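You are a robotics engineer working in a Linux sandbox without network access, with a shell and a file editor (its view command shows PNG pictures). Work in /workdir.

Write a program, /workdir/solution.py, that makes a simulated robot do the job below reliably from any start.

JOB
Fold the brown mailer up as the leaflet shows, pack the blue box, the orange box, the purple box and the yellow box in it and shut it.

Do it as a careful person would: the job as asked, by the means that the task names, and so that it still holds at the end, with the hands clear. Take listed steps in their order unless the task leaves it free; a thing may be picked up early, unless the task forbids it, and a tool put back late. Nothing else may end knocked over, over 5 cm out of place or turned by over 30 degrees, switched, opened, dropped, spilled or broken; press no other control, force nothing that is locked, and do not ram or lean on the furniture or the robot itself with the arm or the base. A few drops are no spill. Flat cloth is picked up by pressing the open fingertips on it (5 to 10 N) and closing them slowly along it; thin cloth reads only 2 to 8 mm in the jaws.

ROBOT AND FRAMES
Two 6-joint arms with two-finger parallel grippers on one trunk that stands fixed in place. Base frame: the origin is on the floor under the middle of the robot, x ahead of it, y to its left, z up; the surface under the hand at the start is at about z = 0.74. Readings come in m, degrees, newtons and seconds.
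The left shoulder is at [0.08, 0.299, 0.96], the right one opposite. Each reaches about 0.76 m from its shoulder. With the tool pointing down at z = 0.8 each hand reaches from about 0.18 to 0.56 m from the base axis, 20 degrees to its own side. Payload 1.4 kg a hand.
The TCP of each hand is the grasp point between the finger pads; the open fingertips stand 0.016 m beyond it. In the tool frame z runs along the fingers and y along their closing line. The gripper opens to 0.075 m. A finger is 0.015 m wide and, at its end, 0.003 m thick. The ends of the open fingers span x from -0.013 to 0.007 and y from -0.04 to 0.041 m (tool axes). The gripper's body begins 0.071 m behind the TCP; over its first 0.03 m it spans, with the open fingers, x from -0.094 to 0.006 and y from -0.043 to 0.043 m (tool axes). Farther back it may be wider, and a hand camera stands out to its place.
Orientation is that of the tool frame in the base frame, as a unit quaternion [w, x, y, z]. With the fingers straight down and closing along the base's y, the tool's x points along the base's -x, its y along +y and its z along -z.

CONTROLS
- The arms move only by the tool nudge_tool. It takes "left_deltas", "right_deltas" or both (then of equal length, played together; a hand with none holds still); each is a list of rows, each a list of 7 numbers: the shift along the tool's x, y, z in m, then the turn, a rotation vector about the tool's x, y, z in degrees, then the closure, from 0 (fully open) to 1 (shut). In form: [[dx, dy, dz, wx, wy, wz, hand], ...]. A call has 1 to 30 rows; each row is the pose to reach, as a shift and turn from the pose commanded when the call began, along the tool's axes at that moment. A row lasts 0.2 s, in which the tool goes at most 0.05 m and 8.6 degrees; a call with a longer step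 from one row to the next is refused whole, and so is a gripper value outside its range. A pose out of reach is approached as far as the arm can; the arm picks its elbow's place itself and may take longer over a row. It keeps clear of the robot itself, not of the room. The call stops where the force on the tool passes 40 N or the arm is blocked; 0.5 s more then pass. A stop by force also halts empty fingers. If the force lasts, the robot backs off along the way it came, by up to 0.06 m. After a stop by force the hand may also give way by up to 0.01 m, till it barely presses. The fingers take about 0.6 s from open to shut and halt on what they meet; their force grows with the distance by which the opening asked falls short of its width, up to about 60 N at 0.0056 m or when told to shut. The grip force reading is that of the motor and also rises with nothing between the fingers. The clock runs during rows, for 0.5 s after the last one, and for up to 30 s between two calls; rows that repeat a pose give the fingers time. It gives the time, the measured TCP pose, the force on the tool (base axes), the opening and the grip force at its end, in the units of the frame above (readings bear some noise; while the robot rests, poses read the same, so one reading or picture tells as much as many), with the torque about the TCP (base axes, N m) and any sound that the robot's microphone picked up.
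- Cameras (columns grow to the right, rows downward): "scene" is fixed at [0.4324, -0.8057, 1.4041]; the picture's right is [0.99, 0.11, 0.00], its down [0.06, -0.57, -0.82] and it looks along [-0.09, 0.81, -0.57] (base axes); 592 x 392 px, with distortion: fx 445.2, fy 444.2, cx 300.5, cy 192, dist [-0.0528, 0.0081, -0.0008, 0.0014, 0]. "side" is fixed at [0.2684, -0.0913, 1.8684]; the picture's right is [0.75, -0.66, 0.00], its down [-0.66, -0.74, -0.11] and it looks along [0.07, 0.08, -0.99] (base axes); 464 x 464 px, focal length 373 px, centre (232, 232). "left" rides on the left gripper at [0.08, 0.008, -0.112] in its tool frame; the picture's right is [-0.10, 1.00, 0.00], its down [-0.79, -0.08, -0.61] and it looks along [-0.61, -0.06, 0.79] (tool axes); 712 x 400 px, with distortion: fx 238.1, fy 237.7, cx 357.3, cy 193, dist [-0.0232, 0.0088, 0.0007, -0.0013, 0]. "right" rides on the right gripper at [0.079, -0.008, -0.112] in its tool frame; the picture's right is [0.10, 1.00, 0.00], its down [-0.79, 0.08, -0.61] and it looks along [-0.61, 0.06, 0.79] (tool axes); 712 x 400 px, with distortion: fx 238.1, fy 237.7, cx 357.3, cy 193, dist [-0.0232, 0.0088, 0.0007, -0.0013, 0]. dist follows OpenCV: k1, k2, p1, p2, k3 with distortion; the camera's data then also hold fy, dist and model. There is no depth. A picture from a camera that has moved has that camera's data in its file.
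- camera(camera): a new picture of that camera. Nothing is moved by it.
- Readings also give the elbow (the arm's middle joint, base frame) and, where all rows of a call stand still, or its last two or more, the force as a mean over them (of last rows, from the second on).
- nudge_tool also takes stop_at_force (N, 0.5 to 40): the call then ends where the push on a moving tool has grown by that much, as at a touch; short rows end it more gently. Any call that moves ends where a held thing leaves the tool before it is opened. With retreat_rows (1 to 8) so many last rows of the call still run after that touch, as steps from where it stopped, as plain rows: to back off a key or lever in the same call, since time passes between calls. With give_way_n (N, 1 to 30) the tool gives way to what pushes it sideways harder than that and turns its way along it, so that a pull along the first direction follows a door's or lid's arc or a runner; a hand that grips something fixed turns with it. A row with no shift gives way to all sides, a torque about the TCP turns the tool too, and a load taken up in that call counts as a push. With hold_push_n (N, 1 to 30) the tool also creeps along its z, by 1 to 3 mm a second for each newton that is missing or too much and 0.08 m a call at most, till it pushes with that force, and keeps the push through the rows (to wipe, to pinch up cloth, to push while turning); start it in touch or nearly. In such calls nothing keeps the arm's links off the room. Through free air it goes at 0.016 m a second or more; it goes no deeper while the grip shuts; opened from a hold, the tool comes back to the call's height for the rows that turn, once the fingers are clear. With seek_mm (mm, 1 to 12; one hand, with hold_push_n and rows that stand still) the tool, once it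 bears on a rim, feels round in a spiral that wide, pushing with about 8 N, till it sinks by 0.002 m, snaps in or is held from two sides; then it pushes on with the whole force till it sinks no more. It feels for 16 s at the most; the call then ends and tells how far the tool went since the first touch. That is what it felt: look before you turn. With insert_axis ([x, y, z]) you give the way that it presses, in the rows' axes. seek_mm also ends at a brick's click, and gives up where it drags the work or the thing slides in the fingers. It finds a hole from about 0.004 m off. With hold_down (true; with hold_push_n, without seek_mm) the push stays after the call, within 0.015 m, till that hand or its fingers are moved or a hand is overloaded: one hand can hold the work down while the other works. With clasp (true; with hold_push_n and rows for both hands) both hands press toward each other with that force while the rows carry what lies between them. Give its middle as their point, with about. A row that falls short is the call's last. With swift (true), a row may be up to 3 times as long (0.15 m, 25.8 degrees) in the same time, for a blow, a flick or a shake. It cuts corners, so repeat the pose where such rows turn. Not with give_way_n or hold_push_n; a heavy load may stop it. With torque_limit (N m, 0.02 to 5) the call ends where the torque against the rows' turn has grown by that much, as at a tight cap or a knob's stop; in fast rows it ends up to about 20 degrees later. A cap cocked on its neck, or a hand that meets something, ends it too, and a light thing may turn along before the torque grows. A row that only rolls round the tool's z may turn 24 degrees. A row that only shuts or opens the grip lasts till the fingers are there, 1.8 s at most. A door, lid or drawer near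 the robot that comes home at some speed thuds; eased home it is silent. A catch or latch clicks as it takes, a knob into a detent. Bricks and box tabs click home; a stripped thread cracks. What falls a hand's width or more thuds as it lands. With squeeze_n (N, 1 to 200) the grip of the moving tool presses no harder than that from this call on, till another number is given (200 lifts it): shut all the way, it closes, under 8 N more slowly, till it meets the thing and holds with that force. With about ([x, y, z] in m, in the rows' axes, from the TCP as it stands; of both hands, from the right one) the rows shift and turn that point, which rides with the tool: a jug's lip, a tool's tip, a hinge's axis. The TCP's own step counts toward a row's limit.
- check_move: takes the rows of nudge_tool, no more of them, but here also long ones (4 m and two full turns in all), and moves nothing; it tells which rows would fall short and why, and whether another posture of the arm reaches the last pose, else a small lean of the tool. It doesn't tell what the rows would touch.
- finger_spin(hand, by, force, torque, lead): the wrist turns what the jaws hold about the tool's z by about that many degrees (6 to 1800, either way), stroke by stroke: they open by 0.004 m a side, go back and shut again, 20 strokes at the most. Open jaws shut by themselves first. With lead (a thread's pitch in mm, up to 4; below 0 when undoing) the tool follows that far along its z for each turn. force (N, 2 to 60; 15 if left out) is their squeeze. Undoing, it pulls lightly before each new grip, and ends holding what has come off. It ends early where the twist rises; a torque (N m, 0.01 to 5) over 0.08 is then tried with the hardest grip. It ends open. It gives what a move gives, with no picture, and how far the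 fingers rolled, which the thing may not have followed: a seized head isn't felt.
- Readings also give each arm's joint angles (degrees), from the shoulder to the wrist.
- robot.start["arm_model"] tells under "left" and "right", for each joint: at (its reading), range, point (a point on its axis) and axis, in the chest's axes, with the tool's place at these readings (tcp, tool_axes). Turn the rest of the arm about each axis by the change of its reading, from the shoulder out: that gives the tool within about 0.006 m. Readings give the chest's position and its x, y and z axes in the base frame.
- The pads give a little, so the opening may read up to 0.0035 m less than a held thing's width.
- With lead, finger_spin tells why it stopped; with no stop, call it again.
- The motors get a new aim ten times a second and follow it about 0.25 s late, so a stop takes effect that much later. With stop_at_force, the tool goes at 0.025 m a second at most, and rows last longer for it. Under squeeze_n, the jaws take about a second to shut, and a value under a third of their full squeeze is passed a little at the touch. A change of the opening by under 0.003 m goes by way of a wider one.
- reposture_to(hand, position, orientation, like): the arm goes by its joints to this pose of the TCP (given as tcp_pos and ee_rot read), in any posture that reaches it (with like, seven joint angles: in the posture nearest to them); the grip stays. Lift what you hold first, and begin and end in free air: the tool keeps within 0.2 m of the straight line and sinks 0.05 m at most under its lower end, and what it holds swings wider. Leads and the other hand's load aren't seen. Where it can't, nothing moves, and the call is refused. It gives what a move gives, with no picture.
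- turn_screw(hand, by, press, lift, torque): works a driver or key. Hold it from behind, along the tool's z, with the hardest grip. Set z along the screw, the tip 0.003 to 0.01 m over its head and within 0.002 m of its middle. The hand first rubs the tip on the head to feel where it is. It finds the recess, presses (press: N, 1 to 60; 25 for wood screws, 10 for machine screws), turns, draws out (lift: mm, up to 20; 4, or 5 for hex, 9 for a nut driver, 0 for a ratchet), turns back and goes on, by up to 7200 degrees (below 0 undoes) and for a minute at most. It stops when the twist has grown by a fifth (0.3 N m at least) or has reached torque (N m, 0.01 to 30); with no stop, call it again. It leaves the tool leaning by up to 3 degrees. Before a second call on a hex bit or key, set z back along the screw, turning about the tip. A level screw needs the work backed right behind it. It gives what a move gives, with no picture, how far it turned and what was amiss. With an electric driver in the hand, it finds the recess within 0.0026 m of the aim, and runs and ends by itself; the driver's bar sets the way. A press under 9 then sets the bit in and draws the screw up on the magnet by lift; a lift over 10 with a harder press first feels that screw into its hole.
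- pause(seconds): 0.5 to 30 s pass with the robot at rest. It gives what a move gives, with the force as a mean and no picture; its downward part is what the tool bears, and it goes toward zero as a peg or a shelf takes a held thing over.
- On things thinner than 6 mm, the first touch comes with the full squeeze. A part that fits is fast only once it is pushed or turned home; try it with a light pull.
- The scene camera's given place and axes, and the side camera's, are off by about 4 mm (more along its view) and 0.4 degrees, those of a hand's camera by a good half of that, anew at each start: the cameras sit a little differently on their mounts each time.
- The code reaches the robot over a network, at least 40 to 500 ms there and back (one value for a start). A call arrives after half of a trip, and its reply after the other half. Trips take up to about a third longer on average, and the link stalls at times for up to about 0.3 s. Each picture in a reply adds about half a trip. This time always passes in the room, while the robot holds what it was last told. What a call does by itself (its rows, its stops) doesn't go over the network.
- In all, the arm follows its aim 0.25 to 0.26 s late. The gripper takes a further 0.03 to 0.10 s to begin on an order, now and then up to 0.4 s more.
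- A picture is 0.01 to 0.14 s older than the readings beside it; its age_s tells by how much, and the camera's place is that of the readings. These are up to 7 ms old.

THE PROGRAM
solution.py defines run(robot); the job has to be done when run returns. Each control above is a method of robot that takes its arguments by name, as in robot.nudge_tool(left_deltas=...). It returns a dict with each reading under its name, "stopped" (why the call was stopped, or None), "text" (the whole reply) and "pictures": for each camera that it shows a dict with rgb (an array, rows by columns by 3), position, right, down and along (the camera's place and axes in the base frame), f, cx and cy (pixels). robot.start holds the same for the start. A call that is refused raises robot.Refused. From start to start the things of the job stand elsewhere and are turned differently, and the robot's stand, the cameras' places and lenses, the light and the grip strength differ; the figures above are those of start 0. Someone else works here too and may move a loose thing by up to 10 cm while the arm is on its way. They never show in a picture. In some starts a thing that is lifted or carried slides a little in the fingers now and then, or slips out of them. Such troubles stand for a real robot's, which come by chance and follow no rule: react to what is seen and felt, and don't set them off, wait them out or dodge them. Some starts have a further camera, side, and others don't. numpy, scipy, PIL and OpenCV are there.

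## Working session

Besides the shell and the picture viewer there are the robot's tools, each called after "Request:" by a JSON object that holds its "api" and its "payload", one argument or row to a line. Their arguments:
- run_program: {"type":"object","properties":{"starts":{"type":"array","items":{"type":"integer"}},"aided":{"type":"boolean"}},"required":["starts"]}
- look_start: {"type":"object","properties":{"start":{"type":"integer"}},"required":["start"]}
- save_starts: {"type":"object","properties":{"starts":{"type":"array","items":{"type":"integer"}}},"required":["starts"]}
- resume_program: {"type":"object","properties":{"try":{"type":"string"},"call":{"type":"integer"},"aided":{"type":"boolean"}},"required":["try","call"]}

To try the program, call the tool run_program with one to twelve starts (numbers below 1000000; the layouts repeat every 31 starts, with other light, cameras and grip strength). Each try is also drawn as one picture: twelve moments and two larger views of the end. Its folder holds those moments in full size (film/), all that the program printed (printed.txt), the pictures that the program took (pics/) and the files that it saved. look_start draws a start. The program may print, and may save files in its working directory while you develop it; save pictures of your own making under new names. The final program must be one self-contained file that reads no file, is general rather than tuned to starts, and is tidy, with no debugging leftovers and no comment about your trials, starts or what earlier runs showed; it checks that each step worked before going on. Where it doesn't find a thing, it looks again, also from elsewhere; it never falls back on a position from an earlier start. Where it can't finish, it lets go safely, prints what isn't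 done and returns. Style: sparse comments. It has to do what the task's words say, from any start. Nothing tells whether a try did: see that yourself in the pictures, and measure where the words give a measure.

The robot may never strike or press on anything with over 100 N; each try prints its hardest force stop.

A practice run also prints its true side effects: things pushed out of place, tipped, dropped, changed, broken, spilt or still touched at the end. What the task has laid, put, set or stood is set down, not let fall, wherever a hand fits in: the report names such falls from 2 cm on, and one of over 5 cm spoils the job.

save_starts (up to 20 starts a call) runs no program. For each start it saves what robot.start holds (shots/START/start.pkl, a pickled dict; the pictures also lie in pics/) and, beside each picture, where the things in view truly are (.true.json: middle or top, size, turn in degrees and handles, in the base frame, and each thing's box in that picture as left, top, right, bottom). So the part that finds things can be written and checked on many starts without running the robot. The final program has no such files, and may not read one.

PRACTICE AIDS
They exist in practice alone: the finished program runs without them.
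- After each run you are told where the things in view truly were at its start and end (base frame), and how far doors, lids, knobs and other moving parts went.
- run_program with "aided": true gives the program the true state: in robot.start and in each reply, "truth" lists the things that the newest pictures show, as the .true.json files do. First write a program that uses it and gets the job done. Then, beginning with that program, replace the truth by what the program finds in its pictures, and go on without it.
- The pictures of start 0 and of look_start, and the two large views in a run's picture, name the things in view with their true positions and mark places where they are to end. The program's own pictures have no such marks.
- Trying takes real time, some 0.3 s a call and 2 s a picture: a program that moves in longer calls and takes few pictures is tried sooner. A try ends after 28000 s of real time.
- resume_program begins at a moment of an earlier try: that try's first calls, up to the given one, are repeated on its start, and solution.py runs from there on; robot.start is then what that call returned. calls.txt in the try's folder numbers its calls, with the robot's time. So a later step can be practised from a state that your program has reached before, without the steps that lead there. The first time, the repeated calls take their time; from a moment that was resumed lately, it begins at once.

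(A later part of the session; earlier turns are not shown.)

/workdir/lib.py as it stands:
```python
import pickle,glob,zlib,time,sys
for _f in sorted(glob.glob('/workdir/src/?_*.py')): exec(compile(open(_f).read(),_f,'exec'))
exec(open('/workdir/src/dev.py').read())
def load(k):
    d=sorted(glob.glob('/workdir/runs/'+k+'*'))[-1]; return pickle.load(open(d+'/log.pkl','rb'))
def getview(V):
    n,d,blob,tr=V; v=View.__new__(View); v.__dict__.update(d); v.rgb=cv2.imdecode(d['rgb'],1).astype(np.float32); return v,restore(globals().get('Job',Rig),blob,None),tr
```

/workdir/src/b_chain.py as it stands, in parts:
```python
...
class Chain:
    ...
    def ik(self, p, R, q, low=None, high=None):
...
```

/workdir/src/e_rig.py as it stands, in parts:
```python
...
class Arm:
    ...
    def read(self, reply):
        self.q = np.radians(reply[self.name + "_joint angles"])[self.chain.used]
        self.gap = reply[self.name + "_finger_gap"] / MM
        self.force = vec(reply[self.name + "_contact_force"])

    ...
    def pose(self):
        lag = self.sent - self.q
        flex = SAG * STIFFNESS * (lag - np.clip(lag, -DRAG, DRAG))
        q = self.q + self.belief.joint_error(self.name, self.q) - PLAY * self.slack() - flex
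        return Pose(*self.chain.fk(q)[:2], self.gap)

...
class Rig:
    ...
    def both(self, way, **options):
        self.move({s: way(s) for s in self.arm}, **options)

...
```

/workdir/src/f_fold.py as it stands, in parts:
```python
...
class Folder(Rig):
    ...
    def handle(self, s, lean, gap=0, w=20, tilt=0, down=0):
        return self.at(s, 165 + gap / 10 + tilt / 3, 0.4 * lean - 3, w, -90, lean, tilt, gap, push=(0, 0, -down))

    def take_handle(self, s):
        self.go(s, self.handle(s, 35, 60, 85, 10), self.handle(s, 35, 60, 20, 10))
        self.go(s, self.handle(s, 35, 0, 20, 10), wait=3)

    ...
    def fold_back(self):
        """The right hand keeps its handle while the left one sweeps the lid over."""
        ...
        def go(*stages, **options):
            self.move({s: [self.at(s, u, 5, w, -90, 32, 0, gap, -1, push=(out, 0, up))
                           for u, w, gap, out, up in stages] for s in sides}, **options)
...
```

```bash
cd /workdir && cat src/e_rig.py src/f_fold.py src/z_job.py
```

```text
# ---------------------------------------------------------------- moving

OPEN = 75.0
SIDE_NAME = {-1: "left", 1: "right"}


class Pose:
    """Place of the fingertips' middle, the tool's axes, the opening in mm and the push that the tool exerts."""

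    def __init__(self, p, R, gap=0.0, push=np.zeros(6)):
        self.p, self.R, self.gap, self.push = p, R, gap, push

    def toward(self, other, share):
        return Pose(self.p + share * (other.p - self.p), self.R @ expm(share * logm(self.R.T @ other.R)),
                    self.gap + share * (other.gap - self.gap), self.push + share * (other.push - self.push))

    def shifted(self, by):
        return Pose(self.p + by, self.R, self.gap)

    def turned(self, point, axis, degrees):
        R = turn(axis, degrees)
        return Pose(point + R @ (self.p - point), R @ self.R, self.gap)

    def opened(self, gap):
        return Pose(self.p, self.R, gap)


def attitude(camera, lean=0.0, tilt=0.0):
    """Fingers down, the camera at a bearing; the hand leans toward it and tilts to the left of it."""
    return turn(Z, camera) @ turn(X, -tilt) @ turn(Y, lean) @ np.diag([1.0, -1, -1])


class Arm:
    def __init__(self, name, belief, reply):
        self.name, self.belief, self.chain = name, belief, belief.chains[name]
        self.read(reply)
        self.adopt()

    def read(self, reply):
        self.q = np.radians(reply[self.name + "_joint angles"])[self.chain.used]
        self.gap = reply[self.name + "_finger_gap"] / MM
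        self.force = vec(reply[self.name + "_contact_force"])

    def adopt(self):
        """Takes the present pose as the commanded one."""
        self.aim, self.sent, self.way = self.q, self.q, np.zeros(6)
        self.goal = self.pose()

    def slack(self):
        return np.clip((self.sent - self.q) / DRAG * 1.5, -1, 1)

    def pose(self):
        lag = self.sent - self.q
        flex = SAG * STIFFNESS * (lag - np.clip(lag, -DRAG, DRAG))
        q = self.q + self.belief.joint_error(self.name, self.q) - PLAY * self.slack() - flex
        return Pose(*self.chain.fk(q)[:2], self.gap)

    def solve(self, pose, seed):
        error = self.belief.joint_error(self.name, seed)
        margin = np.radians([2, 2, 28, 2, 2, 2])
        q, miss = self.chain.ik(pose.p, pose.R, seed + error,
                                self.chain.low + margin + error, self.chain.high - margin + error)
        return q - error, miss

    def compliance(self):
        p, _, axes, points = self.chain.fk(self.aim)
        J = cross(axes, p - points)
        return J.T * (1 / STIFFNESS + SAG) @ J

    def rows_between(self, a, b, step, swing):
        give = self.compliance() @ (b.push - a.push)[:3]
        return (max(np.linalg.norm(b.p - a.p) / MM / step, np.degrees(np.linalg.norm(logm(a.R.T @ b.R))) / swing)
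                + np.linalg.norm(give) / 0.012)

    def rows(self, poses):
        """Rows for nudge_tool that lead each joint by as much as friction and push hold it back."""
        p0, R0 = self.chain.fk(self.sent)[:2]
        rows, self.miss = [], 0
        for pose in poses:
            q, miss = self.solve(pose, self.aim)
            self.miss = max(self.miss, miss)
            self.way = np.clip(self.way + (q - self.aim) / np.radians(0.2), -1, 1)
            self.aim, self.goal = q, pose
            self.sent = q + (DRAG + PLAY) * self.way + self.chain.yielding(q, pose.push)
            p, R = self.chain.fk(self.sent)[:2]
            row = np.r_[R0.T @ (p - R @ TIP - p0 + R0 @ TIP), np.degrees(logm(R0.T @ R)),
                        np.clip(1 - pose.gap / OPEN, 0, 1)]
            rows.append([float(value) for value in row])
        return rows


class Rig:
    """The two arms and the cameras. Side -1 is the left, +1 the right."""

    def __init__(self, robot):
        self.robot = robot
        start = robot.start
        self.belief = Belief({hand: Chain(start["arm_model"][hand], vec(start["chest position"]),
                                          start["chest axes"]) for hand in HANDS})
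        self.arm = {s: Arm(name, self.belief, start) for s, name in SIDE_NAME.items()}
        self.fixed = [name for name in ("scene", "side") if name in start["pictures"]]
        self.heard = ""

    def view(self, name, picture=None):
        name = SIDE_NAME.get(name, name)
        picture = picture or self.robot.camera(camera=name)["pictures"][name]
        for arm in self.arm.values():
            if arm.name == name:
                return View(name, picture, arm.q, arm.slack())
        return View(name, picture)

    def look(self, *names):
        return sum(self.belief.absorb(self.view(name)) for name in names)

    def plan(self, ways, step, swing):
        paths = {s: [self.arm[s].goal] for s in ways}
        for i in range(max(map(len, ways.values()))):
            legs = {s: (paths[s][-1], way[min(i, len(way) - 1)]) for s, way in ways.items()}
            count = int(max(self.arm[s].rows_between(*legs[s], step, swing) for s in legs)) + 1
            for s, (a, b) in legs.items():
                paths[s] += [a.toward(b, (k + 1) / count) for k in range(count)]
        return {s: path[1:] for s, path in paths.items()}

    def move(self, ways, step=30.0, swing=6.0, wait=0, **options):
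        """Leads the hands together through their poses, by up to step mm and swing degrees a row."""
        paths = {s: path + path[-1:] * wait for s, path in self.plan(ways, step, swing).items()}
        slips = 0
        while any(paths.values()):
            rows = {SIDE_NAME[s] + "_deltas": self.arm[s].rows(path[:30]) for s, path in paths.items()}
            reply = self.robot.nudge_tool(**rows, **options)
            self.heard += reply["text"]
            for arm in self.arm.values():
                arm.read(reply)
            if not (reply["stopped"] or "as far as the arm can" in reply["text"]):
                paths = {s: path[30:] for s, path in paths.items()}
                continue
            slip = re.search(r"stopped in row (\d+).*left the tool", reply["text"])
            row = int(slip[1]) - 1 if slip else 0
            rest = {s: paths[s][row:] if s in paths else [arm.goal] for s, arm in self.arm.items()}
            for arm in self.arm.values():
                arm.adopt()
            slips += 1
            if not slip or slips > 4:
                raise Failed(reply["stopped"] or "a pose was out of reach")
            paths = self.plan(rest, step, swing)

    def go(self, s, *poses, **options):
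        self.move({s: poses}, **options)

    def trace(self, s, poses, limit, step=10.0):
        """Follows poses under load, adding to each push what the lag at the last one showed missing."""
        arm, extra = self.arm[s], np.zeros(6)
        for pose in poses:
            self.go(s, Pose(pose.p, pose.R, pose.gap, pose.push + extra), step=step)
            extra[:3] += 0.7 * np.linalg.solve(arm.compliance() + 0.002 * np.eye(3), pose.p - arm.pose().p)
            extra *= min(1, limit / (np.linalg.norm(extra) + 1e-9))

    def both(self, way, **options):
        self.move({s: way(s) for s in self.arm}, **options)

    def at(self, s, u, v, w, camera, lean=0.0, tilt=0.0, gap=0.0, finger=0, push=(0, 0, 0)):
        """A pose in the mailer's frame (mm, degrees), written for the right side and mirrored by s.

        With finger 1 the point is the tip of the finger that a positive tilt lowers, with -1 the other's."""
        x, y, yaw = self.belief["pose"]
        frame = expm(Z * yaw)
        R = frame @ attitude(90 + s * (camera - 90), lean, s * tilt)
        lever, force = -R[:, 1] * s * finger * gap / 2 * MM, frame @ (vec(push) * [s, 1, 1])
        return Pose(vec(x, y, TABLE) + frame @ vec(s * u, v, w) * MM - lever, R, gap,
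                    np.r_[force, cross(lever, force)])

    def crease(self, name):
        shape, i = self.belief.shape(), INDEX[name]
        return shape.place(i, PIVOT[i]), shape.direct(i, AXIS[i])

    def local(self, p):
        x, y, yaw = self.belief["pose"]
        return expm(Z * yaw).T @ (p - vec(x, y, TABLE)) / MM


# ---------------------------------------------------------------- folding moves

class Folder(Rig):
    """The single folds. Each one bends its crease well past the angle wanted, since the card springs back."""

    def hold(self, seconds):
        self.robot.pause(seconds=seconds)

    def hover(self, s):
        return self.at(s, 185, -25, 110, -70, 15, 0, 50)

    def pin(self, s, u, v, camera, lean, gap, force=18):
        def at(w, down=0):
            return self.at(s, u, v, w, camera, lean, 0, gap, push=(0, 0, -down))
        self.go(s, at(85), at(14))
        self.go(s, at(3), at(6, force), step=4)

    def unpin(self, s):
        goal = self.arm[s].goal
        self.go(s, goal.shifted(0 * Z), goal.shifted(0.08 * Z), step=15)

    def raise_inner(self, s):
        """Buckles an inner wall up by its edge, so that it can serve as a handle."""
        def at(u, w, inward=0, up=0, tilt=8):
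            return self.at(s, u, 0, w, -90, 10, tilt, 50, 1, push=(-inward, 0, up))
        self.go(s, at(230, 70))
        self.pin(-s, -60, 0, 0, 35, 65)
        self.go(s, at(226, 20))
        self.look(s)
        self.go(s, at(226, 6), at(226, -1), at(226, 1, 0, -3), at(218, 1, 5, -3), at(218, 1, 4), step=4)
        self.go(s, at(214, 28, 4.5, 0.5), at(211, 30, 9, -2, 15), at(195, 44, 7, -1, 25), at(168, 45, 4, 0, 25),
                at(150, 38, 3, -1, 25), step=7)
        self.go(s, at(170, 45), at(225, 45), at(225, 75), step=15)
        self.unpin(-s)

    def handle(self, s, lean, gap=0, w=20, tilt=0, down=0):
        return self.at(s, 165 + gap / 10 + tilt / 3, 0.4 * lean - 3, w, -90, lean, tilt, gap, push=(0, 0, -down))

    def take_handle(self, s):
        self.go(s, self.handle(s, 35, 60, 85, 10), self.handle(s, 35, 60, 20, 10))
        self.go(s, self.handle(s, 35, 0, 20, 10), wait=3)

    def anchor(self, s, force):
        self.go(s, self.handle(s, 35, 0, 20, 10, force), step=5)

    def drop_handle(self, s):
        self.go(s, *[self.handle(s, 35, gap, w, 10) for gap, w in ((0, 21), (60, 21), (60, 85))], step=15)

    def take_handles(self, lean):
        self.both(lambda s: [self.handle(s, lean, 70), self.handle(s, lean)], wait=3)

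    def rock(self, name, *stages, wait=0):
        """Tips the held blank over a crease. A stage is an angle and a shift ahead and up."""
        point, axis = self.crease(name)
        lean = -5 if name == "front" else 35
        self.both(lambda s: [self.handle(s, lean).turned(point, axis, -angle).shifted(vec(ahead, 0, up) * MM)
                             for angle, ahead, up in stages], wait=wait)

    def break_walls(self):
        """Lets the table bend the front and back walls far enough for a finger to get under them."""
        ahead = (0.465 - self.belief["pose"][0]) / MM
        self.both(lambda s: [self.handle(s, 0, 70, 80)])
        self.take_handles(-5)
        self.rock("front", (0, 0, 15), (30, ahead / 2, 45), (35, ahead, 40), (35, ahead, 0), (55, ahead, 0),
                  (72, ahead, 0), wait=3)
        self.rock("front", (60, ahead, 30), (30, ahead / 2, 30), (0, 0, 15), (0, 0, 0))
        self.both(lambda s: [self.handle(s, -5, 70)])
        self.take_handles(35)
        self.rock("back", (30, -15, 0), (56, -30, 0), (30, -15, 0), (0, 0, 0))
        self.go(-1, self.handle(-1, 35, 70), self.handle(-1, 20, 70, 80))

    def fold_back(self):
        """The right hand keeps its handle while the left one sweeps the lid over."""
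        def at(angle, u=48, force=0):
            radius = np.interp(angle, [30, 90, 135, 145], [165, 140, 70, 44])
            return self.at(-1, u, HALF_DEPTH + radius * cos(angle), 2 + radius * sin(angle), -90,
                           np.interp(angle, [20, 60], [20, 0]), np.interp(angle, [120, 145], [55, 35]),
                           push=(0, -force * sin(angle), force * cos(angle)))
        held, crease = self.handle(1, 35, tilt=10), self.crease("front")
        self.move({1: [held.turned(*crease, -15)], -1: [self.at(-1, 180, 100, 100, -90, 20, 45)]})
        self.go(-1, at(20, 170), at(20))
        self.move({1: [held.turned(*crease, -8), held], -1: [at(28), at(36)]}, step=15)
        self.anchor(1, 20)
        self.go(-1, *[at(angle, force=1.5) for angle in range(50, 121, 10)], step=15)
        self.go(-1, at(135, force=3), at(145, force=8), step=10)
        self.go(-1, at(152, force=16), at(162, force=24), step=3)
        self.hold(12)
        self.go(-1, *[at(angle) for angle in range(145, 59, -10)], at(60, 175), step=15)

    def carry(self, x):
        self.anchor(1, 0)
        self.belief.x[:3] = x, 0, -np.pi / 2
        self.go(1, self.handle(1, 35, 0, 23, 10), step=12, wait=2)

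    def fold_front(self):
        def at(angle, force=0, clear=0):
            v, w = (-55 * cos(angle), 55 * sin(angle) - 14) if angle < 90 else (-42 * cos(angle), 42 * sin(angle))
            return self.at(-1, -35, v - HALF_DEPTH - 2 - clear, max(10, 2 + w), 0, 34,
                           np.interp(angle, [30, 120], [-20, -5]), push=(0, force * sin(angle), force * cos(angle)))
        self.anchor(1, 26)
        self.go(-1, self.at(-1, 60, -130, 70, 0, 35, -20), at(28, 0, 22))
        self.go(-1, at(28, 1), *[at(angle, 6) for angle in (50, 70, 90, 110, 130, 140)], step=9)
        self.go(-1, at(150, 12), at(155, 18), at(162, 24), step=3)
        self.hold(12)
        self.go(-1, at(140), *[at(angle, 0, 8) for angle in (120, 100, 80, 60)],
                self.at(-1, 60, -110, 85, 0, 35, -20), step=15)

    def fold_ear(self, s, name):
        def at(angle, force=0, up=0, out=0):
            radius = np.interp(angle, [0, 60], [40, 36])
            side = 1 if name == "back ear" else -1
            hand = (-90, np.interp(angle, [20, 120], [-5, 25]), 38) if side > 0 else (
                0, 35, np.interp(angle, [40, 110], [-20, 0]))
            return self.at(s, 100 + radius * cos(angle) + 5 * sin(angle) + out,
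                           side * (57 - radius * sin(angle) + 5 * cos(angle)),
                           np.interp(angle, [0, 90], [21, 27]) + up, *hand,
                           push=(-force * sin(angle), -side * force * cos(angle), 0))
        self.go(s, at(0, 0, 65, 35), at(-70, 0, 55, 45), at(-70, 0, 5, 12), at(-68))
        self.go(s, at(-45), at(-20, 0.5), *[at(angle, 1.5) for angle in range(0, 141, 20)], step=10)
        self.hold(5)
        self.go(s, at(110), at(80), at(55), at(50, 0, 60, 25), step=15)

    def raise_outers(self):
        """Squeezes the two handles together, which lifts the outer walls."""
        def at(s, angle, gap=0, up=0, inward=0):
            return self.at(s, 103 + 62 * cos(angle) + gap / 10, 8, 20 + 62 * sin(angle) + up, -90, 35, 0, gap,
                           push=(-inward, 0, 0))
        self.both(lambda s: [at(s, 0, 70, 65), at(s, 0, 70), at(s, 0)], wait=3)
        self.both(lambda s: [at(s, 12, inward=2)] + [at(s, angle, inward=6) for angle in (25, 45, 65)], step=10)
        self.both(lambda s: [at(s, 50), at(s, 35), at(s, 35, 50), at(s, 35, 50, 65)])

    def roll_sides(self, sides):
        """One finger rolls the inner wall over the ears; then both pinch it home."""
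        def go(*stages, **options):
            self.move({s: [self.at(s, u, 5, w, -90, 32, 0, gap, -1, push=(out, 0, up))
                           for u, w, gap, out, up in stages] for s in sides}, **options)
        go((185, 120, 50, 0, 0), (185, 58, 50, 0, 0))
        go((140, 60, 50, -2, -1), (121, 63, 50, -2, -2), (104, 67, 50, -2, -2), (87, 69, 55, -2, -2),
           (72, 64, 60, -2, -3), step=10)
        go((69, 54, 60, -1, -3), (71, 44, 60, 0, -3), (76, 36, 50, 1, -3), (82, 30, 40, 2, -3), step=8)
        for gap in (25, 16, 8, 0):
            go((101 - gap / 1.5, 27, gap, 0, 0), wait=2)
        go((80, 28, 40, 0, 0), (80, 90, 40, 0, 0))


class Job(Folder):
    pass
```

```bash
cd /workdir && cat src/d_vision.py src/dev.py exp/common.py exp/e21.py build.py dry.py lg fm
```

```text
# ---------------------------------------------------------------- seeing

HANDS = ("left", "right")
CAMERAS = HANDS + ("scene", "side")


class View:
    """A picture and where its camera really stood."""

    def __init__(self, name, picture, q=None, slack=None):
        self.name, self.q, self.slack = name, q, slack
        self.rgb = np.asarray(picture["rgb"], np.float32)
        self.told_at = vec(picture["position"])
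        axes = vec([picture[k] for k in ("right", "down", "along")]).T
        self.told_R = Rotation.from_matrix(axes).as_matrix()
        self.at, self.R = self.told_at, self.told_R
        self.focal = vec(picture["f"], picture.get("fy", picture["f"]))
        self.centre = vec(picture["cx"], picture["cy"]) - 0.5
        self.dist = vec(picture.get("dist", np.zeros(5)))

    def project(self, points):
        c = (points - self.at) @ self.R
        x, y = np.moveaxis(c[..., :2] / np.maximum(c[..., 2:], 0.01), -1, 0)
        k1, k2, p1, p2, k3 = self.dist
        r = np.minimum(x * x + y * y, 4)
        gain = 1 + r * (k1 + r * (k2 + r * k3))
        return np.stack([x * gain + 2 * p1 * x * y + p2 * (r + 2 * x * x),
                         y * gain + 2 * p2 * x * y + p1 * (r + 2 * y * y)], -1) * self.focal + self.centre

    def shows(self, points, margin=4):
        px = self.project(points)
        size = vec(self.rgb.shape[1::-1])
        return ((points - self.at) @ self.R[:, 2] > 0.02) & ((px > margin) & (px < size - 1 - margin)).all(-1)

    def colours(self, px):
        px = np.clip(px, -9, 2000).astype(np.float32)
        return cv2.remap(self.rgb, px[..., 0], px[..., 1], cv2.INTER_LINEAR)


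def warmth(rgb):
    """Above zero on card, well below on the green table, about zero on grey."""
    r, g, b = np.moveaxis(rgb, -1, 0)
    return (r - 0.6 * g - 0.4 * b) / (r + g + 20)


class Belief:
    """Gaussian estimate of the mailer's pose and creases and of the errors of arms and cameras."""

    def __init__(self, chains):
        self.chains, self.part = chains, {}
        sigma = []
        blocks = [("pose", [0.02, 0.02, 0.1]), ("angles", [1e-4] * len(NAMES)),
                  ("jitter", np.radians([0.12, 0.08, 0.08, 0.15, 0.15, 0.15]))]
        for name in CAMERAS:
            blocks.append(((name, "bloom"), [0.5]))
            if name in HANDS:
                blocks += [((name, "zero"), np.radians([0.8, 0.8, 0.8, 2, 2, 3])),
                           ((name, "sag"), 0.5 * SAG + 1e-7),
                           ((name, "mount"), [0.002] * 3 + [0.004] * 3)]
            else:
                blocks.append(((name, "mount"), [0.005] * 3 + [0.007] * 3))
        for key, values in blocks:
            self.part[key] = np.arange(len(sigma), len(sigma) + len(values))
            sigma += list(values)
        self.prior = vec(sigma)
        self.x, self.P = np.zeros(len(sigma)), np.diag(self.prior ** 2)

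    def __getitem__(self, key):
        return self.x[self.part[key]]

    def reset(self, index, value, sigma):
        self.x[index] = value
        self.P[index, :] = 0
        self.P[:, index] = 0
        self.P[index, index] = np.square(sigma)

    def expect(self, name, degrees, spread):
        self.reset(self.part["angles"][INDEX[name]], np.radians(degrees), np.radians(spread))

    def loosen(self, mm, degrees):
        index = self.part["pose"]
        self.P[index, index] += np.square([mm * MM, mm * MM, np.radians(degrees)])

    def angle(self, name):
        return np.degrees(self["angles"][INDEX[name]])

    def spread(self, name):
        i = self.part["angles"][INDEX[name]]
        return np.degrees(np.sqrt(self.P[i, i]))

    def shape(self):
        return Shape(self["pose"], self["angles"])

    def joint_error(self, hand, q):
        return self[hand, "zero"] + (SAG + self[hand, "sag"]) * self.chains[hand].load(q)

    def seat(self, view):
        """Puts the view's camera in its estimated place; gives the twists that each unknown adds."""
        mount = self[view.name, "mount"]
        spin, slide = np.zeros((2, len(self.x), 3))
        R = np.eye(3)
        if view.name in HANDS:
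            chain = self.chains[view.name]
            p0, R0 = chain.fk(view.q)[:2]
            q = view.q + self.joint_error(view.name, view.q) - PLAY * view.slack + self["jitter"]
            p, R, axes, points = chain.fk(q)
            view.at = p + R @ (R0.T @ (view.told_at - p0) + mount[:3])
            view.R = R @ expm(mount[3:]) @ R0.T @ view.told_R
            for key, gain in (("jitter", 1), ((view.name, "zero"), 1),
                              ((view.name, "sag"), chain.load(view.q)[:, None])):
                spin[self.part[key]], slide[self.part[key]] = gain * axes, gain * cross(points, axes)
        else:
            view.at, view.R = view.told_at + mount[:3], expm(mount[3:]) @ view.told_R
        index = self.part[view.name, "mount"]
        slide[index[:3]], spin[index[3:]], slide[index[3:]] = R.T, R.T, cross(view.at, R.T)
        return spin, slide

    def contours(self, view, shape):
        """Points of the panels' edges that stand against the background."""
        owner = EDGE_OWNER
        points, outward = shape.place(owner, EDGE_POINT), shape.direct(owner, EDGE_OUT)
        normal = shape.R[owner][:, :, 2]
        across = unit(cross(cross(normal, outward), points - view.at))
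        across *= np.sign((across * outward).sum(1))[:, None]
        reach = np.linalg.norm(points - view.at, axis=1)
        seen = shape.cast(view.at, unit(points - view.at)).min(0) > reach - 0.004
        points = points + normal * (CARD / 2 * MM * np.sign((normal * across).sum(1)))[:, None]
        beside = points + across * (0.001 + 3 * reach / view.focal[0])[:, None]
        free = np.isinf(shape.cast(view.at, unit(beside - view.at)).min(0))
        keep = seen & free & view.shows(points)
        return owner[keep], points[keep], across[keep]

    def linearise(self, view):
        spin, slide = self.seat(view)
        shape = self.shape()
        owner, points, across = self.contours(view, shape)
        px = view.project(points)
        flow = np.stack([view.project(points + 1e-4 * axis) - px for axis in (X, Y, Z)], -1) / 1e-4
        along = unit(np.einsum("nij,nj->ni", flow, cross(across, points - view.at)))
        normal = along[:, ::-1] * [1, -1]
        gradient = np.einsum("ni,nij->nj", normal, flow)
        flip = np.sign((gradient * across).sum(1))[:, None]
        normal, gradient = normal * flip, gradient * flip
        moment = cross(points, gradient)
        J = -(moment @ spin.T + gradient @ slide.T)
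        J[:, self.part["pose"]] = np.c_[gradient[:, :2], cross(points - shape.t[0], gradient)[:, 2]]
        every = np.arange(len(NAMES))
        axes, pivots = shape.direct(every, AXIS), shape.place(every, PIVOT)
        J[:, self.part["angles"]] = (moment @ axes.T + gradient @ cross(pivots, axes).T) * CARRIED[owner]
        J[:, self.part[view.name, "bloom"]] = 1
        return px + normal * self[view.name, "bloom"], normal, J

    def absorb(self, view):
        """Fits the estimate to a picture; gives the number of edge points that agree."""
        self.reset(self.part["jitter"], 0, self.prior[self.part["jitter"]])
        x0, L = self.x.copy(), np.linalg.cholesky(self.P)
        for shrink in (1, 0.7, 0.45, 0.25, 0.12, 0, 0):
            px, normal, J = self.linearise(view)
            if len(px) < 8:
                self.x = x0
                return 0
            K = J @ L
            window = np.clip(3 * shrink * np.linalg.norm(K, axis=1), 2.5, 40)
            offset, found = find_edges(view, px, normal, window)
            z = np.linalg.solve(L, self.x - x0)
            target, scale = offset + K @ z, 0.25 * window
            for _ in range(4):
                weight = found / (1 + ((target - K @ z) / scale) ** 2) / (1 + scale) ** 2
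                H = np.eye(len(z)) + K.T @ (K * weight[:, None])
                z = np.linalg.solve(H, K.T @ (weight * target))
            self.x = x0 + L @ z
        self.P = L @ np.linalg.solve(H, L.T)
        self.P = (self.P + self.P.T) / 2
        self.seat(view)
        return int((found & (abs(target - K @ z) < 1)).sum())


def find_edges(view, px, normal, window):
    """Offsets along the normals to where card gives way to the table."""
    half = np.ceil(window.max()) + 4
    s = np.arange(-half, half + 0.1, 0.5)
    w = warmth(view.colours(px[:, None] + normal[:, None] * s[:, None]))
    inside, outside, s = w[:, :-12], w[:, 12:], s[6:-6]
    drop = (w[:, 4:-8] - w[:, 8:-4]) * (inside > 0.03) * (outside < -0.04) * (inside - outside > 0.12)
    score = drop * np.exp(-0.7 * (s / window[:, None]) ** 2) * (abs(s) <= window[:, None])
    best, rows = score.argmax(1), np.arange(len(px))
    near = w[rows[:, None], best[:, None] + np.arange(13)]
    share = np.clip((near - near[:, -1:]) / (near[:, :1] - near[:, -1:] + 1e-9), 0, 1)
    return s[best] + 0.5 * share.sum(1) - 3.25, score.max(1) > 0.03


def locate_blank(views):
    """Rough pose of the flat blank, by matching its outline to the table seen from above."""
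    cell = 0.006
    x, y = np.meshgrid(np.arange(-0.15, 1.0, cell), np.arange(-0.7, 0.7, cell))
    ground = np.stack([x, y, np.full_like(x, TABLE)], -1)
    evidence = np.zeros(x.shape, np.float32)
    for view in views:
        w = warmth(view.colours(view.project(ground))) * view.shows(ground)
        evidence += (w > 0.04) * 1.0 - (w < -0.04)
    best = (-np.inf, None)
    for yaw in range(0, 360, 4):
        blank = np.zeros((105, 105), np.uint8)
        for outline in OUTLINE:
            corners = outline @ turn(Z, yaw)[:2, :2].T * MM / cell + 52
            cv2.fillPoly(blank, [np.round(corners * 8).astype(np.int32)], 1, shift=3)
        ring = cv2.dilate(blank, np.ones((9, 9))) - blank
        template = (blank / blank.sum() - ring / ring.sum()).astype(np.float32)
        _, score, _, (i, j) = cv2.minMaxLoc(cv2.matchTemplate(evidence, template, cv2.TM_CCORR))
        if score > best[0]:
            best = (score, vec(x[j + 52, i + 52], y[j + 52, i + 52], np.radians(wrap(yaw))))
    return best[1], best[0] / len(views)


import pickle, time, base64, traceback, zlib
np.set_printoptions(precision=1, suppress=True, linewidth=220)
SHORT = {'front wall':'F','back wall':'B','lid':'L','tuck flap':'T'}
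for _s in ('left','right'):
    for _a,_b in (('front ear','fe'),('back ear','be'),('outer wall','o'),('wall top','t'),('inner wall','i'),('lid wing','w')): SHORT[_s+' '+_a]=_s[0]+_b
KNOWN=('time_s','tcp_pos','ee_rot','contact_force','wrist_torque','finger_gap','finger_force','joint angles','elbow','chest','joints allow')
FING={}
class Dev:
    def __init__(s, robot):
        s.r=robot; s.start=robot.start; s.Refused=robot.Refused; s.n=0; s.log=[]; s.marks={}; s.rig=None; s.out=open('dev.txt','w'); s.truth=robot.start.get('truth',[]); s.views=[]; s.t0=time.time(); s.T={}; s.m0=99; s.A0={}; s.keep=s.out
        s.take(robot.start)
    def take(s,r):
        s.truth=r.get('truth',[])
        for t in s.truth: s.T[t['name']]=t
        s.A={SHORT[t['name'][13:]]:t['now'] for t in s.truth if 'now' in t}
        M=s.T.get('brown mailer')
        if M and M['tilt']<4:
            ev=turn(Z,M['yaw'])[:,1]
            for t in s.truth:
                k=SHORT.get(t['name'][13:],'')
                if k[1:] in('fe','be','w'):
                    a=vec(t['axis'])*(1 if k[0]=='l' else -1); g=np.degrees(np.arctan2(a[2],a@ev))
                    s.A.setdefault({'fe':'F','be':'B','w':'BL'}[k[1:]],((-g if k[1]=='f' else g)+60)%360-60)
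    def say(s,*a): print(' '.join(map(str,a)).replace('-0 ','0 ').replace('-0)','0)'),file=s.out,flush=True)
    def tr(s):
        ch={k:v for k,v in sorted(s.A.items()) if abs(v-s.A0.get(k,0))>1.5}; s.A0.update(ch); o=' '.join('%s%.0f'%kv for kv in ch.items())
        for t in s.truth:
            if t['name']=='brown mailer' and s.rig is not None:
                m=np.r_[s.rig.local(vec(t['centre'])),wrap(t['yaw']-np.degrees(s.rig.belief['pose'][2]))]
                if abs(m-getattr(s,'m0',99)).max()>1.6: s.m0=m; o='M(%.0f %.0f %.0f y%.0f)%s '%(*m,' tilt%s'%t['tilt'] if t.get('tilt') else '')+o
        return o
    def __getattr__(s,name):
        f=getattr(s.r,name)
        def call(**kw):
            r=f(**kw); s.n+=1; s.take(r)
            s.log.append((s.n,name,kw,{k:v for k,v in r.items() if k!='pictures'},{k:(a.sent,a.aim) for k,a in s.rig.arm.items()},s.rig.belief.x.copy()))
            if name=='nudge_tool':
                o='%d'%s.n
                for k,a in s.rig.arm.items():
                    a.read(r)
                    if a.name+'_deltas' in kw:
                        P=a.pose(); k2=FING.get(k,0)*-k; g=s.rig.local(a.goal.p+k2*a.goal.R[:,1]*a.goal.gap/2*MM); p=s.rig.local(P.p+k2*P.R[:,1]*P.gap/2*MM); F=s.rig.local(a.force*MM)-s.rig.local(0*X)
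                        o+=' %s(%.0f %.0f %.1f)e(%.0f %.0f %.0f)F(%.0f %.0f %.0f)g%.0f'%(a.name[0].upper(),*p,*(p-g),*F,a.gap)
                o+=''.join(' MISS%.0f'%(a.miss*1000) for a in s.rig.arm.values() if a.name+'_deltas' in kw and a.miss>.002)
                ex=[l for l in r['text'].split('\n') if not any(k in l.split(':')[0] for k in KNOWN+('mean force',))]
                s.say(o,s.tr(),*ex)
            return r
        return call
    def mark(s,name):
        s.marks[name]=(s.n,dump(s.rig)); s.say('== mark',name,s.n,'real %.0f'%(time.time()-s.t0))
def plain(o):
    if isinstance(o,(Belief,Chain,Arm,Pose)): return ('@'+type(o).__name__,plain({k:v for k,v in o.__dict__.items() if not(isinstance(o,Arm) and k in('belief','chain'))}))
    if isinstance(o,dict): return {k:plain(v) for k,v in o.items()}
    return o
def unplain(o):
    if isinstance(o,tuple) and o and isinstance(o[0],str) and o[0][0]=='@':
        c=globals()[o[0][1:]]; x=c.__new__(c); x.__dict__.update(unplain(o[1])); return x
    if isinstance(o,dict): return {k:unplain(v) for k,v in o.items()}
    return o
def dump(rig): return zlib.compress(pickle.dumps(plain({k:v for k,v in rig.__dict__.items() if k not in('robot','heard')})))
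def restore(cls,blob,robot):
    rig=cls.__new__(cls); rig.__dict__.update(unplain(pickle.loads(zlib.decompress(blob)))); rig.robot=robot; rig.heard=''
    for a in rig.arm.values(): a.belief=rig.belief; a.chain=rig.belief.chains[a.name]
    return rig
def nm(n): return {'front':'F','back':'B','lid':'L','flap':'T'}.get(n,n) if isinstance(n,str) else 'lr'[n[1]>0]+''.join(w[0] for w in n[0].split())
def est(B): return ' '.join('%s%.0f(%.0f)'%(nm(n),B.angle(n),B.spread(n)) for n in NAMES if abs(B.angle(n))>1)
_view=Rig.view
def view(self,name,picture=None):
    v=_view(self,name,picture); d=dict(v.__dict__); d['rgb']=cv2.imencode('.png',v.rgb.astype(np.uint8))[1]
    D.views.append((D.n,d,dump(self),D.truth)); D.say('   pic#%d'%(len(D.views)-1),v.name,D.tr()); return v
Rig.view=view
_at=Rig.at
def at(self,s,u,v,w,camera,lean=0,tilt=0,gap=0,finger=0,push=(0,0,0)):
    FING[s]=finger; return _at(self,s,u,v,w,camera,lean,tilt,gap,finger,push)
Rig.at=at
def dev_run(robot,cls,body,state=None):
    global D
    D=Dev(robot)
    if state: D.n,blob=pickle.loads(base64.b64decode(state)); D.rig=restore(cls,blob,D)
    else: D.rig=cls(D)
    try: body(D.rig)
    except Exception as e: D.say('EXC',repr(e),[(f.name,f.lineno) for f in traceback.extract_tb(e.__traceback__)][1:])
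    D.mark('end'); pickle.dump((D.log,D.marks,D.views),open('log.pkl','wb'))
def mv(s,*p,**k):
    D.rig.go(s,*p,**k)
def mv2(f,**k):
    D.rig.both(f,**k)
def calib(r):
    if D.n: return
    B=r.belief
    V=[r.view(n,p) for n,p in r.robot.start['pictures'].items()]
    B.x[:3]=locate_blank([v for v in V if v.name in r.fixed])[0]
    for v in V: B.absorb(v)
    for a in [(130,-20,120,-80,0,10),(110,20,70,0,25),(110,30,80,45,18,-18),(90,0,50,-80,10,42),(130,20,60,-45,30)]:
        r.move({s:[r.at(s,*a)] for s in(-1,1)}); D.say(r.look(-1),r.look(1))
    D.say([np.degrees(B[h,'zero']) for h in HANDS],[B[h,'mount']*1000 for h in HANDS])
    D.mark('calib')
def now(n): return D.T['brown mailer '+n]['now'] if D.T else 0
def mute(): D.keep=D.out; D.out=open('full.txt','a')
def loud(*a): print(*a,file=getattr(D,'keep',None),flush=True)
def pin(r,s,u,v,N=18,cam=0,lean=35,gap=65):
    h=lambda w,N=0: r.at(s,u,v,w,cam,lean,0,gap,push=(0,0,-N))
    mv(s,h(40),h(12)); mv(s,h(3),h(6,N),step=4)
def unpin(r,s,up=40):
    g=r.arm[s].goal; mv(s,g.shifted(0*Z),g.shifted(up*MM*Z),step=15)
def fix(r,o=(.003,-.003)):
    if D.T: t=D.T['brown mailer']; r.belief.x[:3]=t['centre'][0]+o[0],t['centre'][1]+o[1],np.radians(t['yaw']-1)
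def snap(r,name,*who):
    r.move({s:[r.hover(s)] for s in who or(-1,1)}); mute()
    for n in(-1,1,'scene'): r.view(n)
    D.out=D.keep; D.mark(name)
def body(r):
    E=r.belief.expect
    for s in(-1,1): E(('inner',s),55,5); E(('top',s),6,3)
    r.belief.x[0]-=.003
    r.fold_back(); E('back',90,5); snap(r,'back',-1); r.carry(.43); fix(r)
    r.fold_front(); E('front',90,5); snap(r,'front',-1); r.carry(.38); fix(r)
    for s in(-1,1):
        if s>0: r.drop_handle(1); fix(r); r.take_handle(-1)
        r.anchor(-s,20)
        for n in('back ear','front ear'): r.fold_ear(s,n); E((n,s),80,5)
        snap(r,'ears%d'%s,s)
    r.drop_handle(-1); fix(r); D.mark('ears')
    r.raise_outers(); snap(r,'outers'); fix(r); r.roll_sides((-1,1))
    for s in(-1,1):
        for n in('outer','top','inner'): E((n,s),90,5)
    snap(r,'rolled')
import sys,glob,pickle,base64
exp=sys.argv[1]
src=''.join(open(f).read() for f in sorted(glob.glob('src/?_*.py')))
if exp=='final':
    open('solution.py','w').write(src.rstrip()+'\n');sys.exit()
state=None
if len(sys.argv)>2:
    d=glob.glob('runs/'+sys.argv[2]+'*')[0];m=pickle.load(open(d+'/log.pkl','rb'))[1][sys.argv[3]];state=base64.b64encode(pickle.dumps(m)).decode();print(d,'call',m[0])
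src+=open('src/dev.py').read()+open('exp/common.py').read()+open(f'exp/{exp}.py').read()+f'\ndef run(robot):\n    dev_run(robot,globals().get("Job",Rig),body,{state!r})\n'
compile(src,'solution.py','exec');open('solution.py','w').write(src)
"""dry.py exp [x y yaw] : kinematic dry run of exp body"""
from lib import *
from scipy.spatial import cKDTree
import io
def cyl(a,b,r,n=10,d=.012):
    a,b=vec(a),vec(b);z=unit(b-a);x=unit(np.cross(z,[.3,.5,.81]));y=np.cross(z,x);t=np.linspace(0,2*np.pi,n,endpoint=False)
    ring=np.outer(np.cos(t),x)+np.outer(np.sin(t),y)
    return np.vstack([a+(b-a)*k+r*ring for k in np.linspace(0,1,int(np.linalg.norm(b-a)/d)+2)]+[a+.5*r*ring,b+.5*r*ring])
def hand_pts(gap,s):
    F=[]
    for d in np.arange(0,78,4.):
        lo=-8-.66*d; th=3+.25*d
        for x in np.linspace(lo,7,int((7-lo)/5)+1):
            for k in(-1,1): F+=[(x,k*gap/2,-d),(x,k*(gap/2+th),-d)]
    Bd=[(x,y,z) for x in np.linspace(-94,6,11) for y in np.linspace(-43,43,9) for z in(-87,-101)]
    o=np.vstack([vec(Bd)*MM,cyl((-.044,0,-.1),(-.044,0,-.21),.03),cyl((-.02,0,-.128),(.088,-s*.008,-.128),.013,6,.008)])
    return vec(F)*MM,o
def arm_pts(ch,q,gap,s):
    p,R,ax,pt=ch.fk(q);F,H=hand_pts(gap,s)
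    A=np.vstack([cyl(pt[4]+.01*ax[4],pt[4]-.06*ax[4],.031),cyl(pt[3]-.035*ax[3],pt[3]+.035*ax[3],.033),cyl(pt[3],pt[4]-.03*ax[4],.03),cyl(pt[2],pt[3],.033),cyl(pt[2]-.04*ax[2],pt[2]+.04*ax[2],.04)])
    return F@R.T+p,H@R.T+p,A,cyl(pt[1],pt[2],.035)
def boxd(P,lo,hi): return np.linalg.norm(np.maximum(0,np.maximum(vec(lo)-P,P-vec(hi))),axis=1).min()
import os; VERB=os.environ.get('F')
CO,_v,_u=np.nonzero(MASKS[:,::3,::3]); CP=np.c_[_u*3-300,_v*3-300,0*_u+1.5]*MM
class Fake:
    Refused=RuntimeError
    def __init__(s,n=16):
        s.start=pickle.load(open(f'shots/{n}/start.pkl','rb')); s.rep=dict(s.start); s.n=0; s.T={}; s.frames=[]; s.quiet=False; s.out=s.keep=None
    def say(s,*a):
        if not s.quiet: print(*a)
    def mark(s,n): s.say('== mark',n)
    def tr(s): return ''
    def pause(s,**k): return s.rep
    def nudge_tool(s,**kw):
        s.n+=1; r=s.rig; bad=[]; arms={}
        for k,a in r.arm.items():
            rows=kw.get(a.name+'_deltas')
            if rows:
                d=np.diff(np.vstack([np.zeros(7),rows]),axis=0)
                Rs=[np.eye(3)]+[expm(np.radians(w[3:6])) for w in rows]
                if np.linalg.norm(d[:,:3],axis=1).max()>.05 or max(np.linalg.norm(logm(u.T@v)) for u,v in zip(Rs,Rs[1:]))>.15: bad.append('LONGROW')
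                m=max(a.trace,key=lambda t:t[1])
                if m[1]>.001: bad.append('%s MISS %.0f q%s'%(a.name,m[1]*1000,np.degrees(m[0]).round()))
                lim=min(min((t[0]-a.chain.low).min(),(a.chain.high-t[0]).min()) for t in a.trace)
                if lim<.06 and m[1]<=.001: bad.append('%s LIMIT'%a.name)
                arms[k]=a.trace; a.trace=[]
                s.rep[a.name+'_joint angles']=np.insert(np.degrees(a.aim),2,0); s.rep[a.name+'_finger_gap']=a.goal.gap*MM
        n=max(map(len,arms.values())); da=dc=dt=9; touch={}; tree=cKDTree(r.belief.shape().place(CO,CP))
        for i in sorted(set(list(range(0,n,3))+[n-1])):
            P={k:arm_pts(a.chain,*( (arms[k][i][0],arms[k][i][2]) if k in arms else (a.sent,a.goal.gap)),k) for k,a in r.arm.items()}
            da=min(da,cKDTree(np.vstack(P[1])).query(np.vstack(P[-1]),distance_upper_bound=.06)[0].min())
            for k in arms:
                dc=min(dc,boxd(np.vstack(P[k][:3]),(-.08,-.44,.80),(.168,.44,.85))); P[k]=arm_pts(r.arm[k].chain,arms[k][i][3],arms[k][i][2],k)
                for j,lim in((0,.003),(1,.012),(2,.015)):
                    d,ix=tree.query(P[k][j],distance_upper_bound=lim)
                    for o in set(CO[ix[d<lim]]):
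                        if j or VERB: key='LR'[k>0]+'fha'[j]+':'+nm(NAMES[o]); touch[key]=min(touch.get(key,9),d[d<lim][CO[ix[d<lim]]==o].min())
                dt=min(dt,np.vstack(P[k][1:3])[:,2].min()-TABLE)
        if da<.035: bad.append('arms %.0f'%(da*1000))
        if dc<.035: bad.append('chest %.0f'%(dc*1000))
        if dt<.015: bad.append('table %.0f'%(dt*1000))
        bad+=['%s %.0f'%(k,v*1000) for k,v in touch.items()]
        s.frames.append((P,r.belief.x.copy()))
        if bad:
            fr=[f for f in traceback.extract_stack() if f.name not in('move','mv','mv2','nudge_tool','go','both')][-1]
            s.warn=getattr(s,'warn',0)+1
            if s.warn<40: print(s.n,'%s:%d'%(fr.name,fr.lineno),*bad)
        s.rep.update(text='',stopped=None); return s.rep
def _rows(self,poses,f=Arm.rows):
    self.trace=[];sv=self.solve
    def solve(pose,seed):
        q,m=sv(pose,seed); self.trace.append((q+self.chain.yielding(q,pose.push),m,pose.gap,q)); return q,m
    self.solve=solve; o=f(self,poses); del self.solve; return o
Arm.rows=_rows
def draw(r,calls,out='v/a.png'):
    from mont import mont
    ims=[]
    for c in calls:
        P,x=r.robot.frames[c-1]; r.belief.x=x; sh=r.belief.shape()
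        L=lambda p:(p-vec(*x[:2],TABLE))@expm(Z*x[2])/MM
        for i,j,oy in((0,1,270),(0,2,370),(1,2,370)):
            im=np.full((400,500,3),255,np.uint8); px=lambda p:np.round(L(p)[:,[i,j]]*[1,-1]+[250,oy]).astype(np.int32)
            for k,col in((-1,(200,100,0)),(1,(0,0,200))):
                for u,v in px(np.vstack(P[k])): cv2.circle(im,(int(u),int(v)),1,col,-1)
            for n,o in enumerate(OUTLINE): cv2.polylines(im,[px(sh.place(n,np.c_[o,0*o[:,0]+1.5]*MM))],True,(0,120,0),1,cv2.LINE_AA)
            cv2.putText(im,str(c),(3,14),0,.5,(0,0,0)); ims.append(im)
    mont(ims,3,.8,out)
def make(x=.38,y=0,yaw=-90):
    global D
    D=Fake(); r=D.rig=globals().get('Job',Rig)(D); r.belief.x[:3]=(x,y,np.radians(yaw))
    r.look=lambda *a,**k:200; r.view=lambda *a:None
    for s,a in r.arm.items():
        a.q=a.solve(r.at(s,170,0,100,-45,20),a.q)[0]; D.rep[a.name+'_joint angles']=np.insert(np.degrees(a.q),2,0); a.adopt()
    return r
if __name__=='__main__':
    for f in('common',sys.argv[1]): exec(compile(open(f'exp/{f}.py').read(),f,'exec'))
    calib=loud=lambda *a:0
    r=make(*map(float,sys.argv[2:5])); body(r); print(D.n,'calls')
    if sys.argv[5:]: draw(r,list(map(int,sys.argv[5:])))
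#!/bin/bash
d=$(ls -d runs/${1}* | tail -1); cut -c1-${2:-190} $d/dev.txt
#!/bin/bash
d=$(ls -d runs/${1}* | tail -1); python3 -c "
import cv2;im=cv2.imread('$d/film.png');cv2.imwrite('v/a.png',im[${2:-0}:${3:-600}])"
```

View /workdir/start0/pics/000_scene.png

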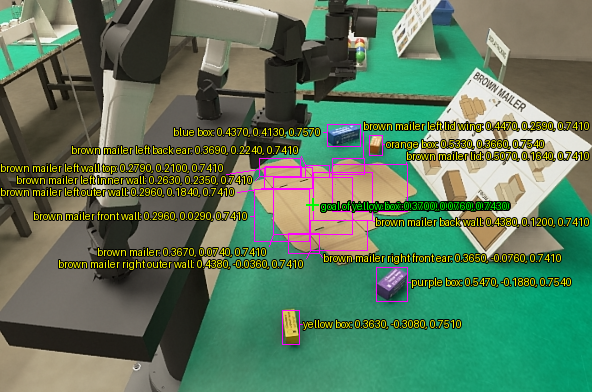

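```bash
cd /workdir && python3 - <<'E'
import re
p='src/e_rig.py'; s=open(p).read()
s=s.replace("""        margin = np.radians([2, 2, 28, 2, 2, 2])
        q, miss = self.chain.ik(pose.p, pose.R, seed + error,
                                self.chain.low + margin + error, self.chain.high - margin + error)
""","""        low, high = self.chain.low + np.radians([2, 2, 28, 2, 2, 2]), self.chain.high - np.radians([2, 2, 6, 2, 2, 2])
        q, miss = self.chain.ik(pose.p, pose.R, seed + error, low + error, high + error)
""")
open(p,'w').write(s)
E
python3 dry.py e21 .387 -.039 -90
```

```text
4 anchor:44 chest 0
== mark back
11 anchor:44 chest 6
13 anchor:44 chest 22
== mark front
19 anchor:44 chest 28
20 carry:93 Rh:rw 7
21 anchor:44 chest 0
23 fold_ear:119 Lh:lw 2
24 fold_ear:121 Lh:lw 1
25 fold_ear:118 chest 34
== mark ears-1
29 drop_handle:47 chest 3
32 anchor:44 chest 0
34 fold_ear:119 Rh:rw 2
35 fold_ear:121 Rh:rw 1
36 fold_ear:118 chest 34
37 fold_ear:119 Ra:T 3
38 fold_ear:121 Ra:T 6
== mark ears1
40 drop_handle:47 chest 3
== mark ears
== mark outers
== mark rolled
53 calls
```

```bash
cd /workdir && python3 - <<'E'
p='src/f_fold.py'; s=open(p).read()
s=s.replace("""        self.go(s, self.handle(s, 35, 60, 85, 10), self.handle(s, 35, 60, 20, 10))
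        self.go(s, self.handle(s, 35, 0, 20, 10), wait=3)
""","""        self.go(s, self.handle(s, 12, 60, 85, 18), self.handle(s, 12, 60, 24, 18))
        self.go(s, self.handle(s, 12, 0, 20, 18), wait=3)
""")
s=s.replace("self.handle(s, 35, 0, 20, 10, force)","self.handle(s, 12, 0, 20, 18, force)")
s=s.replace("self.handle(s, 35, gap, w, 10) for gap, w in ((0, 21), (60, 21), (60, 85))","self.handle(s, 12, gap, w, 18) for gap, w in ((0, 21), (60, 24), (60, 85))")
s=s.replace("""        self.go(-1, self.handle(-1, 35, 70), self.handle(-1, 20, 70, 80))
""","""        self.both(lambda s: [self.handle(s, 35, 70), self.handle(s, 20, 70, 80)])
""")
s=s.replace("self.handle(1, 35, tilt=10)","self.handle(1, 12, tilt=18)").replace("self.handle(1, 35, 0, 23, 10)","self.handle(1, 12, 0, 23, 18)")
s=s.replace("np.interp(angle, [20, 120], [-5, 25])","np.interp(angle, [30, 120], [-5, 42])").replace("[40, 110], [-20, 0]","[40, 110], [-20, -7]")
open(p,'w').write(s)
p='exp/e21.py'; s=open(p).read()
s=s.replace("    r.fold_back();","    r.go(1,r.handle(1,35,70),r.handle(1,20,70,80)); r.take_handle(1)\n    r.fold_back();")
open(p,'w').write(s)
E
python3 dry.py e21 .387 -.039 -90; python3 build.py e21 032 rocked
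```

```text
== mark back
== mark front
26 fold_ear:119 Lh:lw 5
27 fold_ear:121 Lh:lw 7
28 fold_ear:118 chest 34
== mark ears-1
37 fold_ear:119 Rh:rw 5
38 fold_ear:121 Rh:rw 7
39 fold_ear:118 chest 34
== mark ears1
== mark ears
== mark outers
== mark rolled
56 calls
runs/032_start16 call 62
```

Request:
{"api": "resume_program", "payload": {
  "try": "032_start16",
  "call": 62,
  "aided": true
}}

```text
start 16: the program ran to its end; ended at 370 s after 82 calls; force stops 0; side effects: none; picture: runs/037_start16/film.png
truly, at the start (base frame, m): brown mailer middle [0.4, -0.049, 0.741], turned -89.0 degrees; blue box middle [0.457, 0.328, 0.757], turned 102.0 degrees; brown mailer inside top [0.404, -0.049, 0.743], turned -89.0 degrees; orange box middle [0.673, 0.11, 0.754], turned -122.0 degrees; purple box middle [0.667, -0.241, 0.754], turned -167.0 degrees; yellow box middle [0.552, -0.227, 0.751], turned 33.0 degrees; brown mailer right front ear middle [0.32, -0.175, 0.741], turned to -0.0 degrees (shut 90.0, open 0.0); brown mailer right outer wall middle [0.402, -0.18, 0.741], turned to 0.0 degrees (shut 90.0, open 0.0); brown mailer right wall top middle [0.403, -0.211, 0.741], turned to 0.0 degrees (shut 90.0, open 0.0); brown mailer front wall middle [0.316, -0.05, 0.741], turned to -0.0 degrees (shut 90.0, open 0.0); brown mailer right inner wall middle [0.403, -0.241, 0.741], turned to 0.0 degrees (shut 90.0, open 0.0); brown mailer right back ear middle [0.485, -0.172, 0.741], turned to 0.0 degrees (shut 90.0, open 0.0); brown mailer back wall middle [0.484, -0.047, 0.741], turned to -0.0 degrees (shut 90.0, open 0.0); brown mailer left front ear middle [0.315, 0.074, 0.741], turned to -0.0 degrees (shut 90.0, open 0.0);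 brown mailer left outer wall middle [0.398, 0.082, 0.741], turned to -0.0 degrees (shut 90.0, open 0.0); brown mailer right lid wing middle [0.57, -0.158, 0.741], turned to 0.0 degrees (shut 90.0, open 0.0)
truly, at the end (base frame, m): brown mailer middle [0.372, -0.027, 0.741], turned -97.0 degrees; blue box middle [0.457, 0.328, 0.757], turned 102.0 degrees; brown mailer inside top [0.376, -0.027, 0.743], turned -97.0 degrees; orange box middle [0.673, 0.11, 0.754], turned -122.0 degrees; purple box middle [0.667, -0.241, 0.754], turned -167.0 degrees; yellow box middle [0.552, -0.227, 0.751], turned 33.0 degrees; brown mailer left inner wall middle [0.388, 0.109, 0.813], turned to 51.6 degrees (shut 90.0, open 0.0); brown mailer right inner wall middle [0.358, -0.142, 0.805], turned to 72.7 degrees (shut 90.0, open 0.0); brown mailer right wall top middle [0.356, -0.165, 0.788], turned to 25.8 degrees (shut 90.0, open 0.0); brown mailer left wall top middle [0.389, 0.116, 0.784], turned to 9.4 degrees (shut 90.0, open 0.0); brown mailer right lid wing middle [0.427, -0.146, 0.852], turned to 0.2 degrees (shut 90.0, open 0.0); brown mailer right outer wall middle [0.358, -0.147, 0.763], turned to 51.1 degrees (shut 90.0, open 0.0); brown mailer left lid wing middle [0.454, 0.076, 0.852], turned to 0.1 degrees (shut 90.0, open 0.0); brown mailer right front ear middle [0.323, -0.123, 0.772], turned to 86.5 degrees (shut 90.0, open 0.0); brown mailer left outer wall middle [0.386, 0.095, 0.761], turned to 46.1 degrees (shut 90.0, open 0.0); brown mailer left front ear middle [0.347, 0.081, 0.772], turned to 80.4 degrees (shut 90.0, open 0.0)
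truly, parts that move: brown mailer right front ear turns from 90 (shut) to 0 (open) degrees: -0 at the start, -43.1 to 151.9 on the way, 86.5 at the end; brown mailer right outer wall turns from 90 (shut) to 0 (open) degrees: 0 at the start, -1.2 to 92.4 on the way, 51.1 at the end; brown mailer right wall top turns from 90 (shut) to 0 (open) degrees: 0 at the start, -1.4 to 55.5 on the way, 25.8 at the end; brown mailer front wall turns from 90 (shut) to 0 (open) degrees: -0 at the start, -0 to 152.4 on the way, 83.5 at the end; brown mailer right inner wall turns from 90 (shut) to 0 (open) degrees: 0 at the start, -3.5 to 124.9 on the way, 72.7 at the end; brown mailer right back ear turns from 90 (shut) to 0 (open) degrees: 0 at the start, -73.9 to 144.3 on the way, 87.4 at the end; brown mailer back wall turns from 90 (shut) to 0 (open) degrees: -0 at the start, -0 to 160.8 on the way, 84.5 at the end; brown mailer left front ear turns from 90 (shut) to 0 (open) degrees: -0 at the start, -43.1 to 139.6 on the way, 80.4 at the end
```

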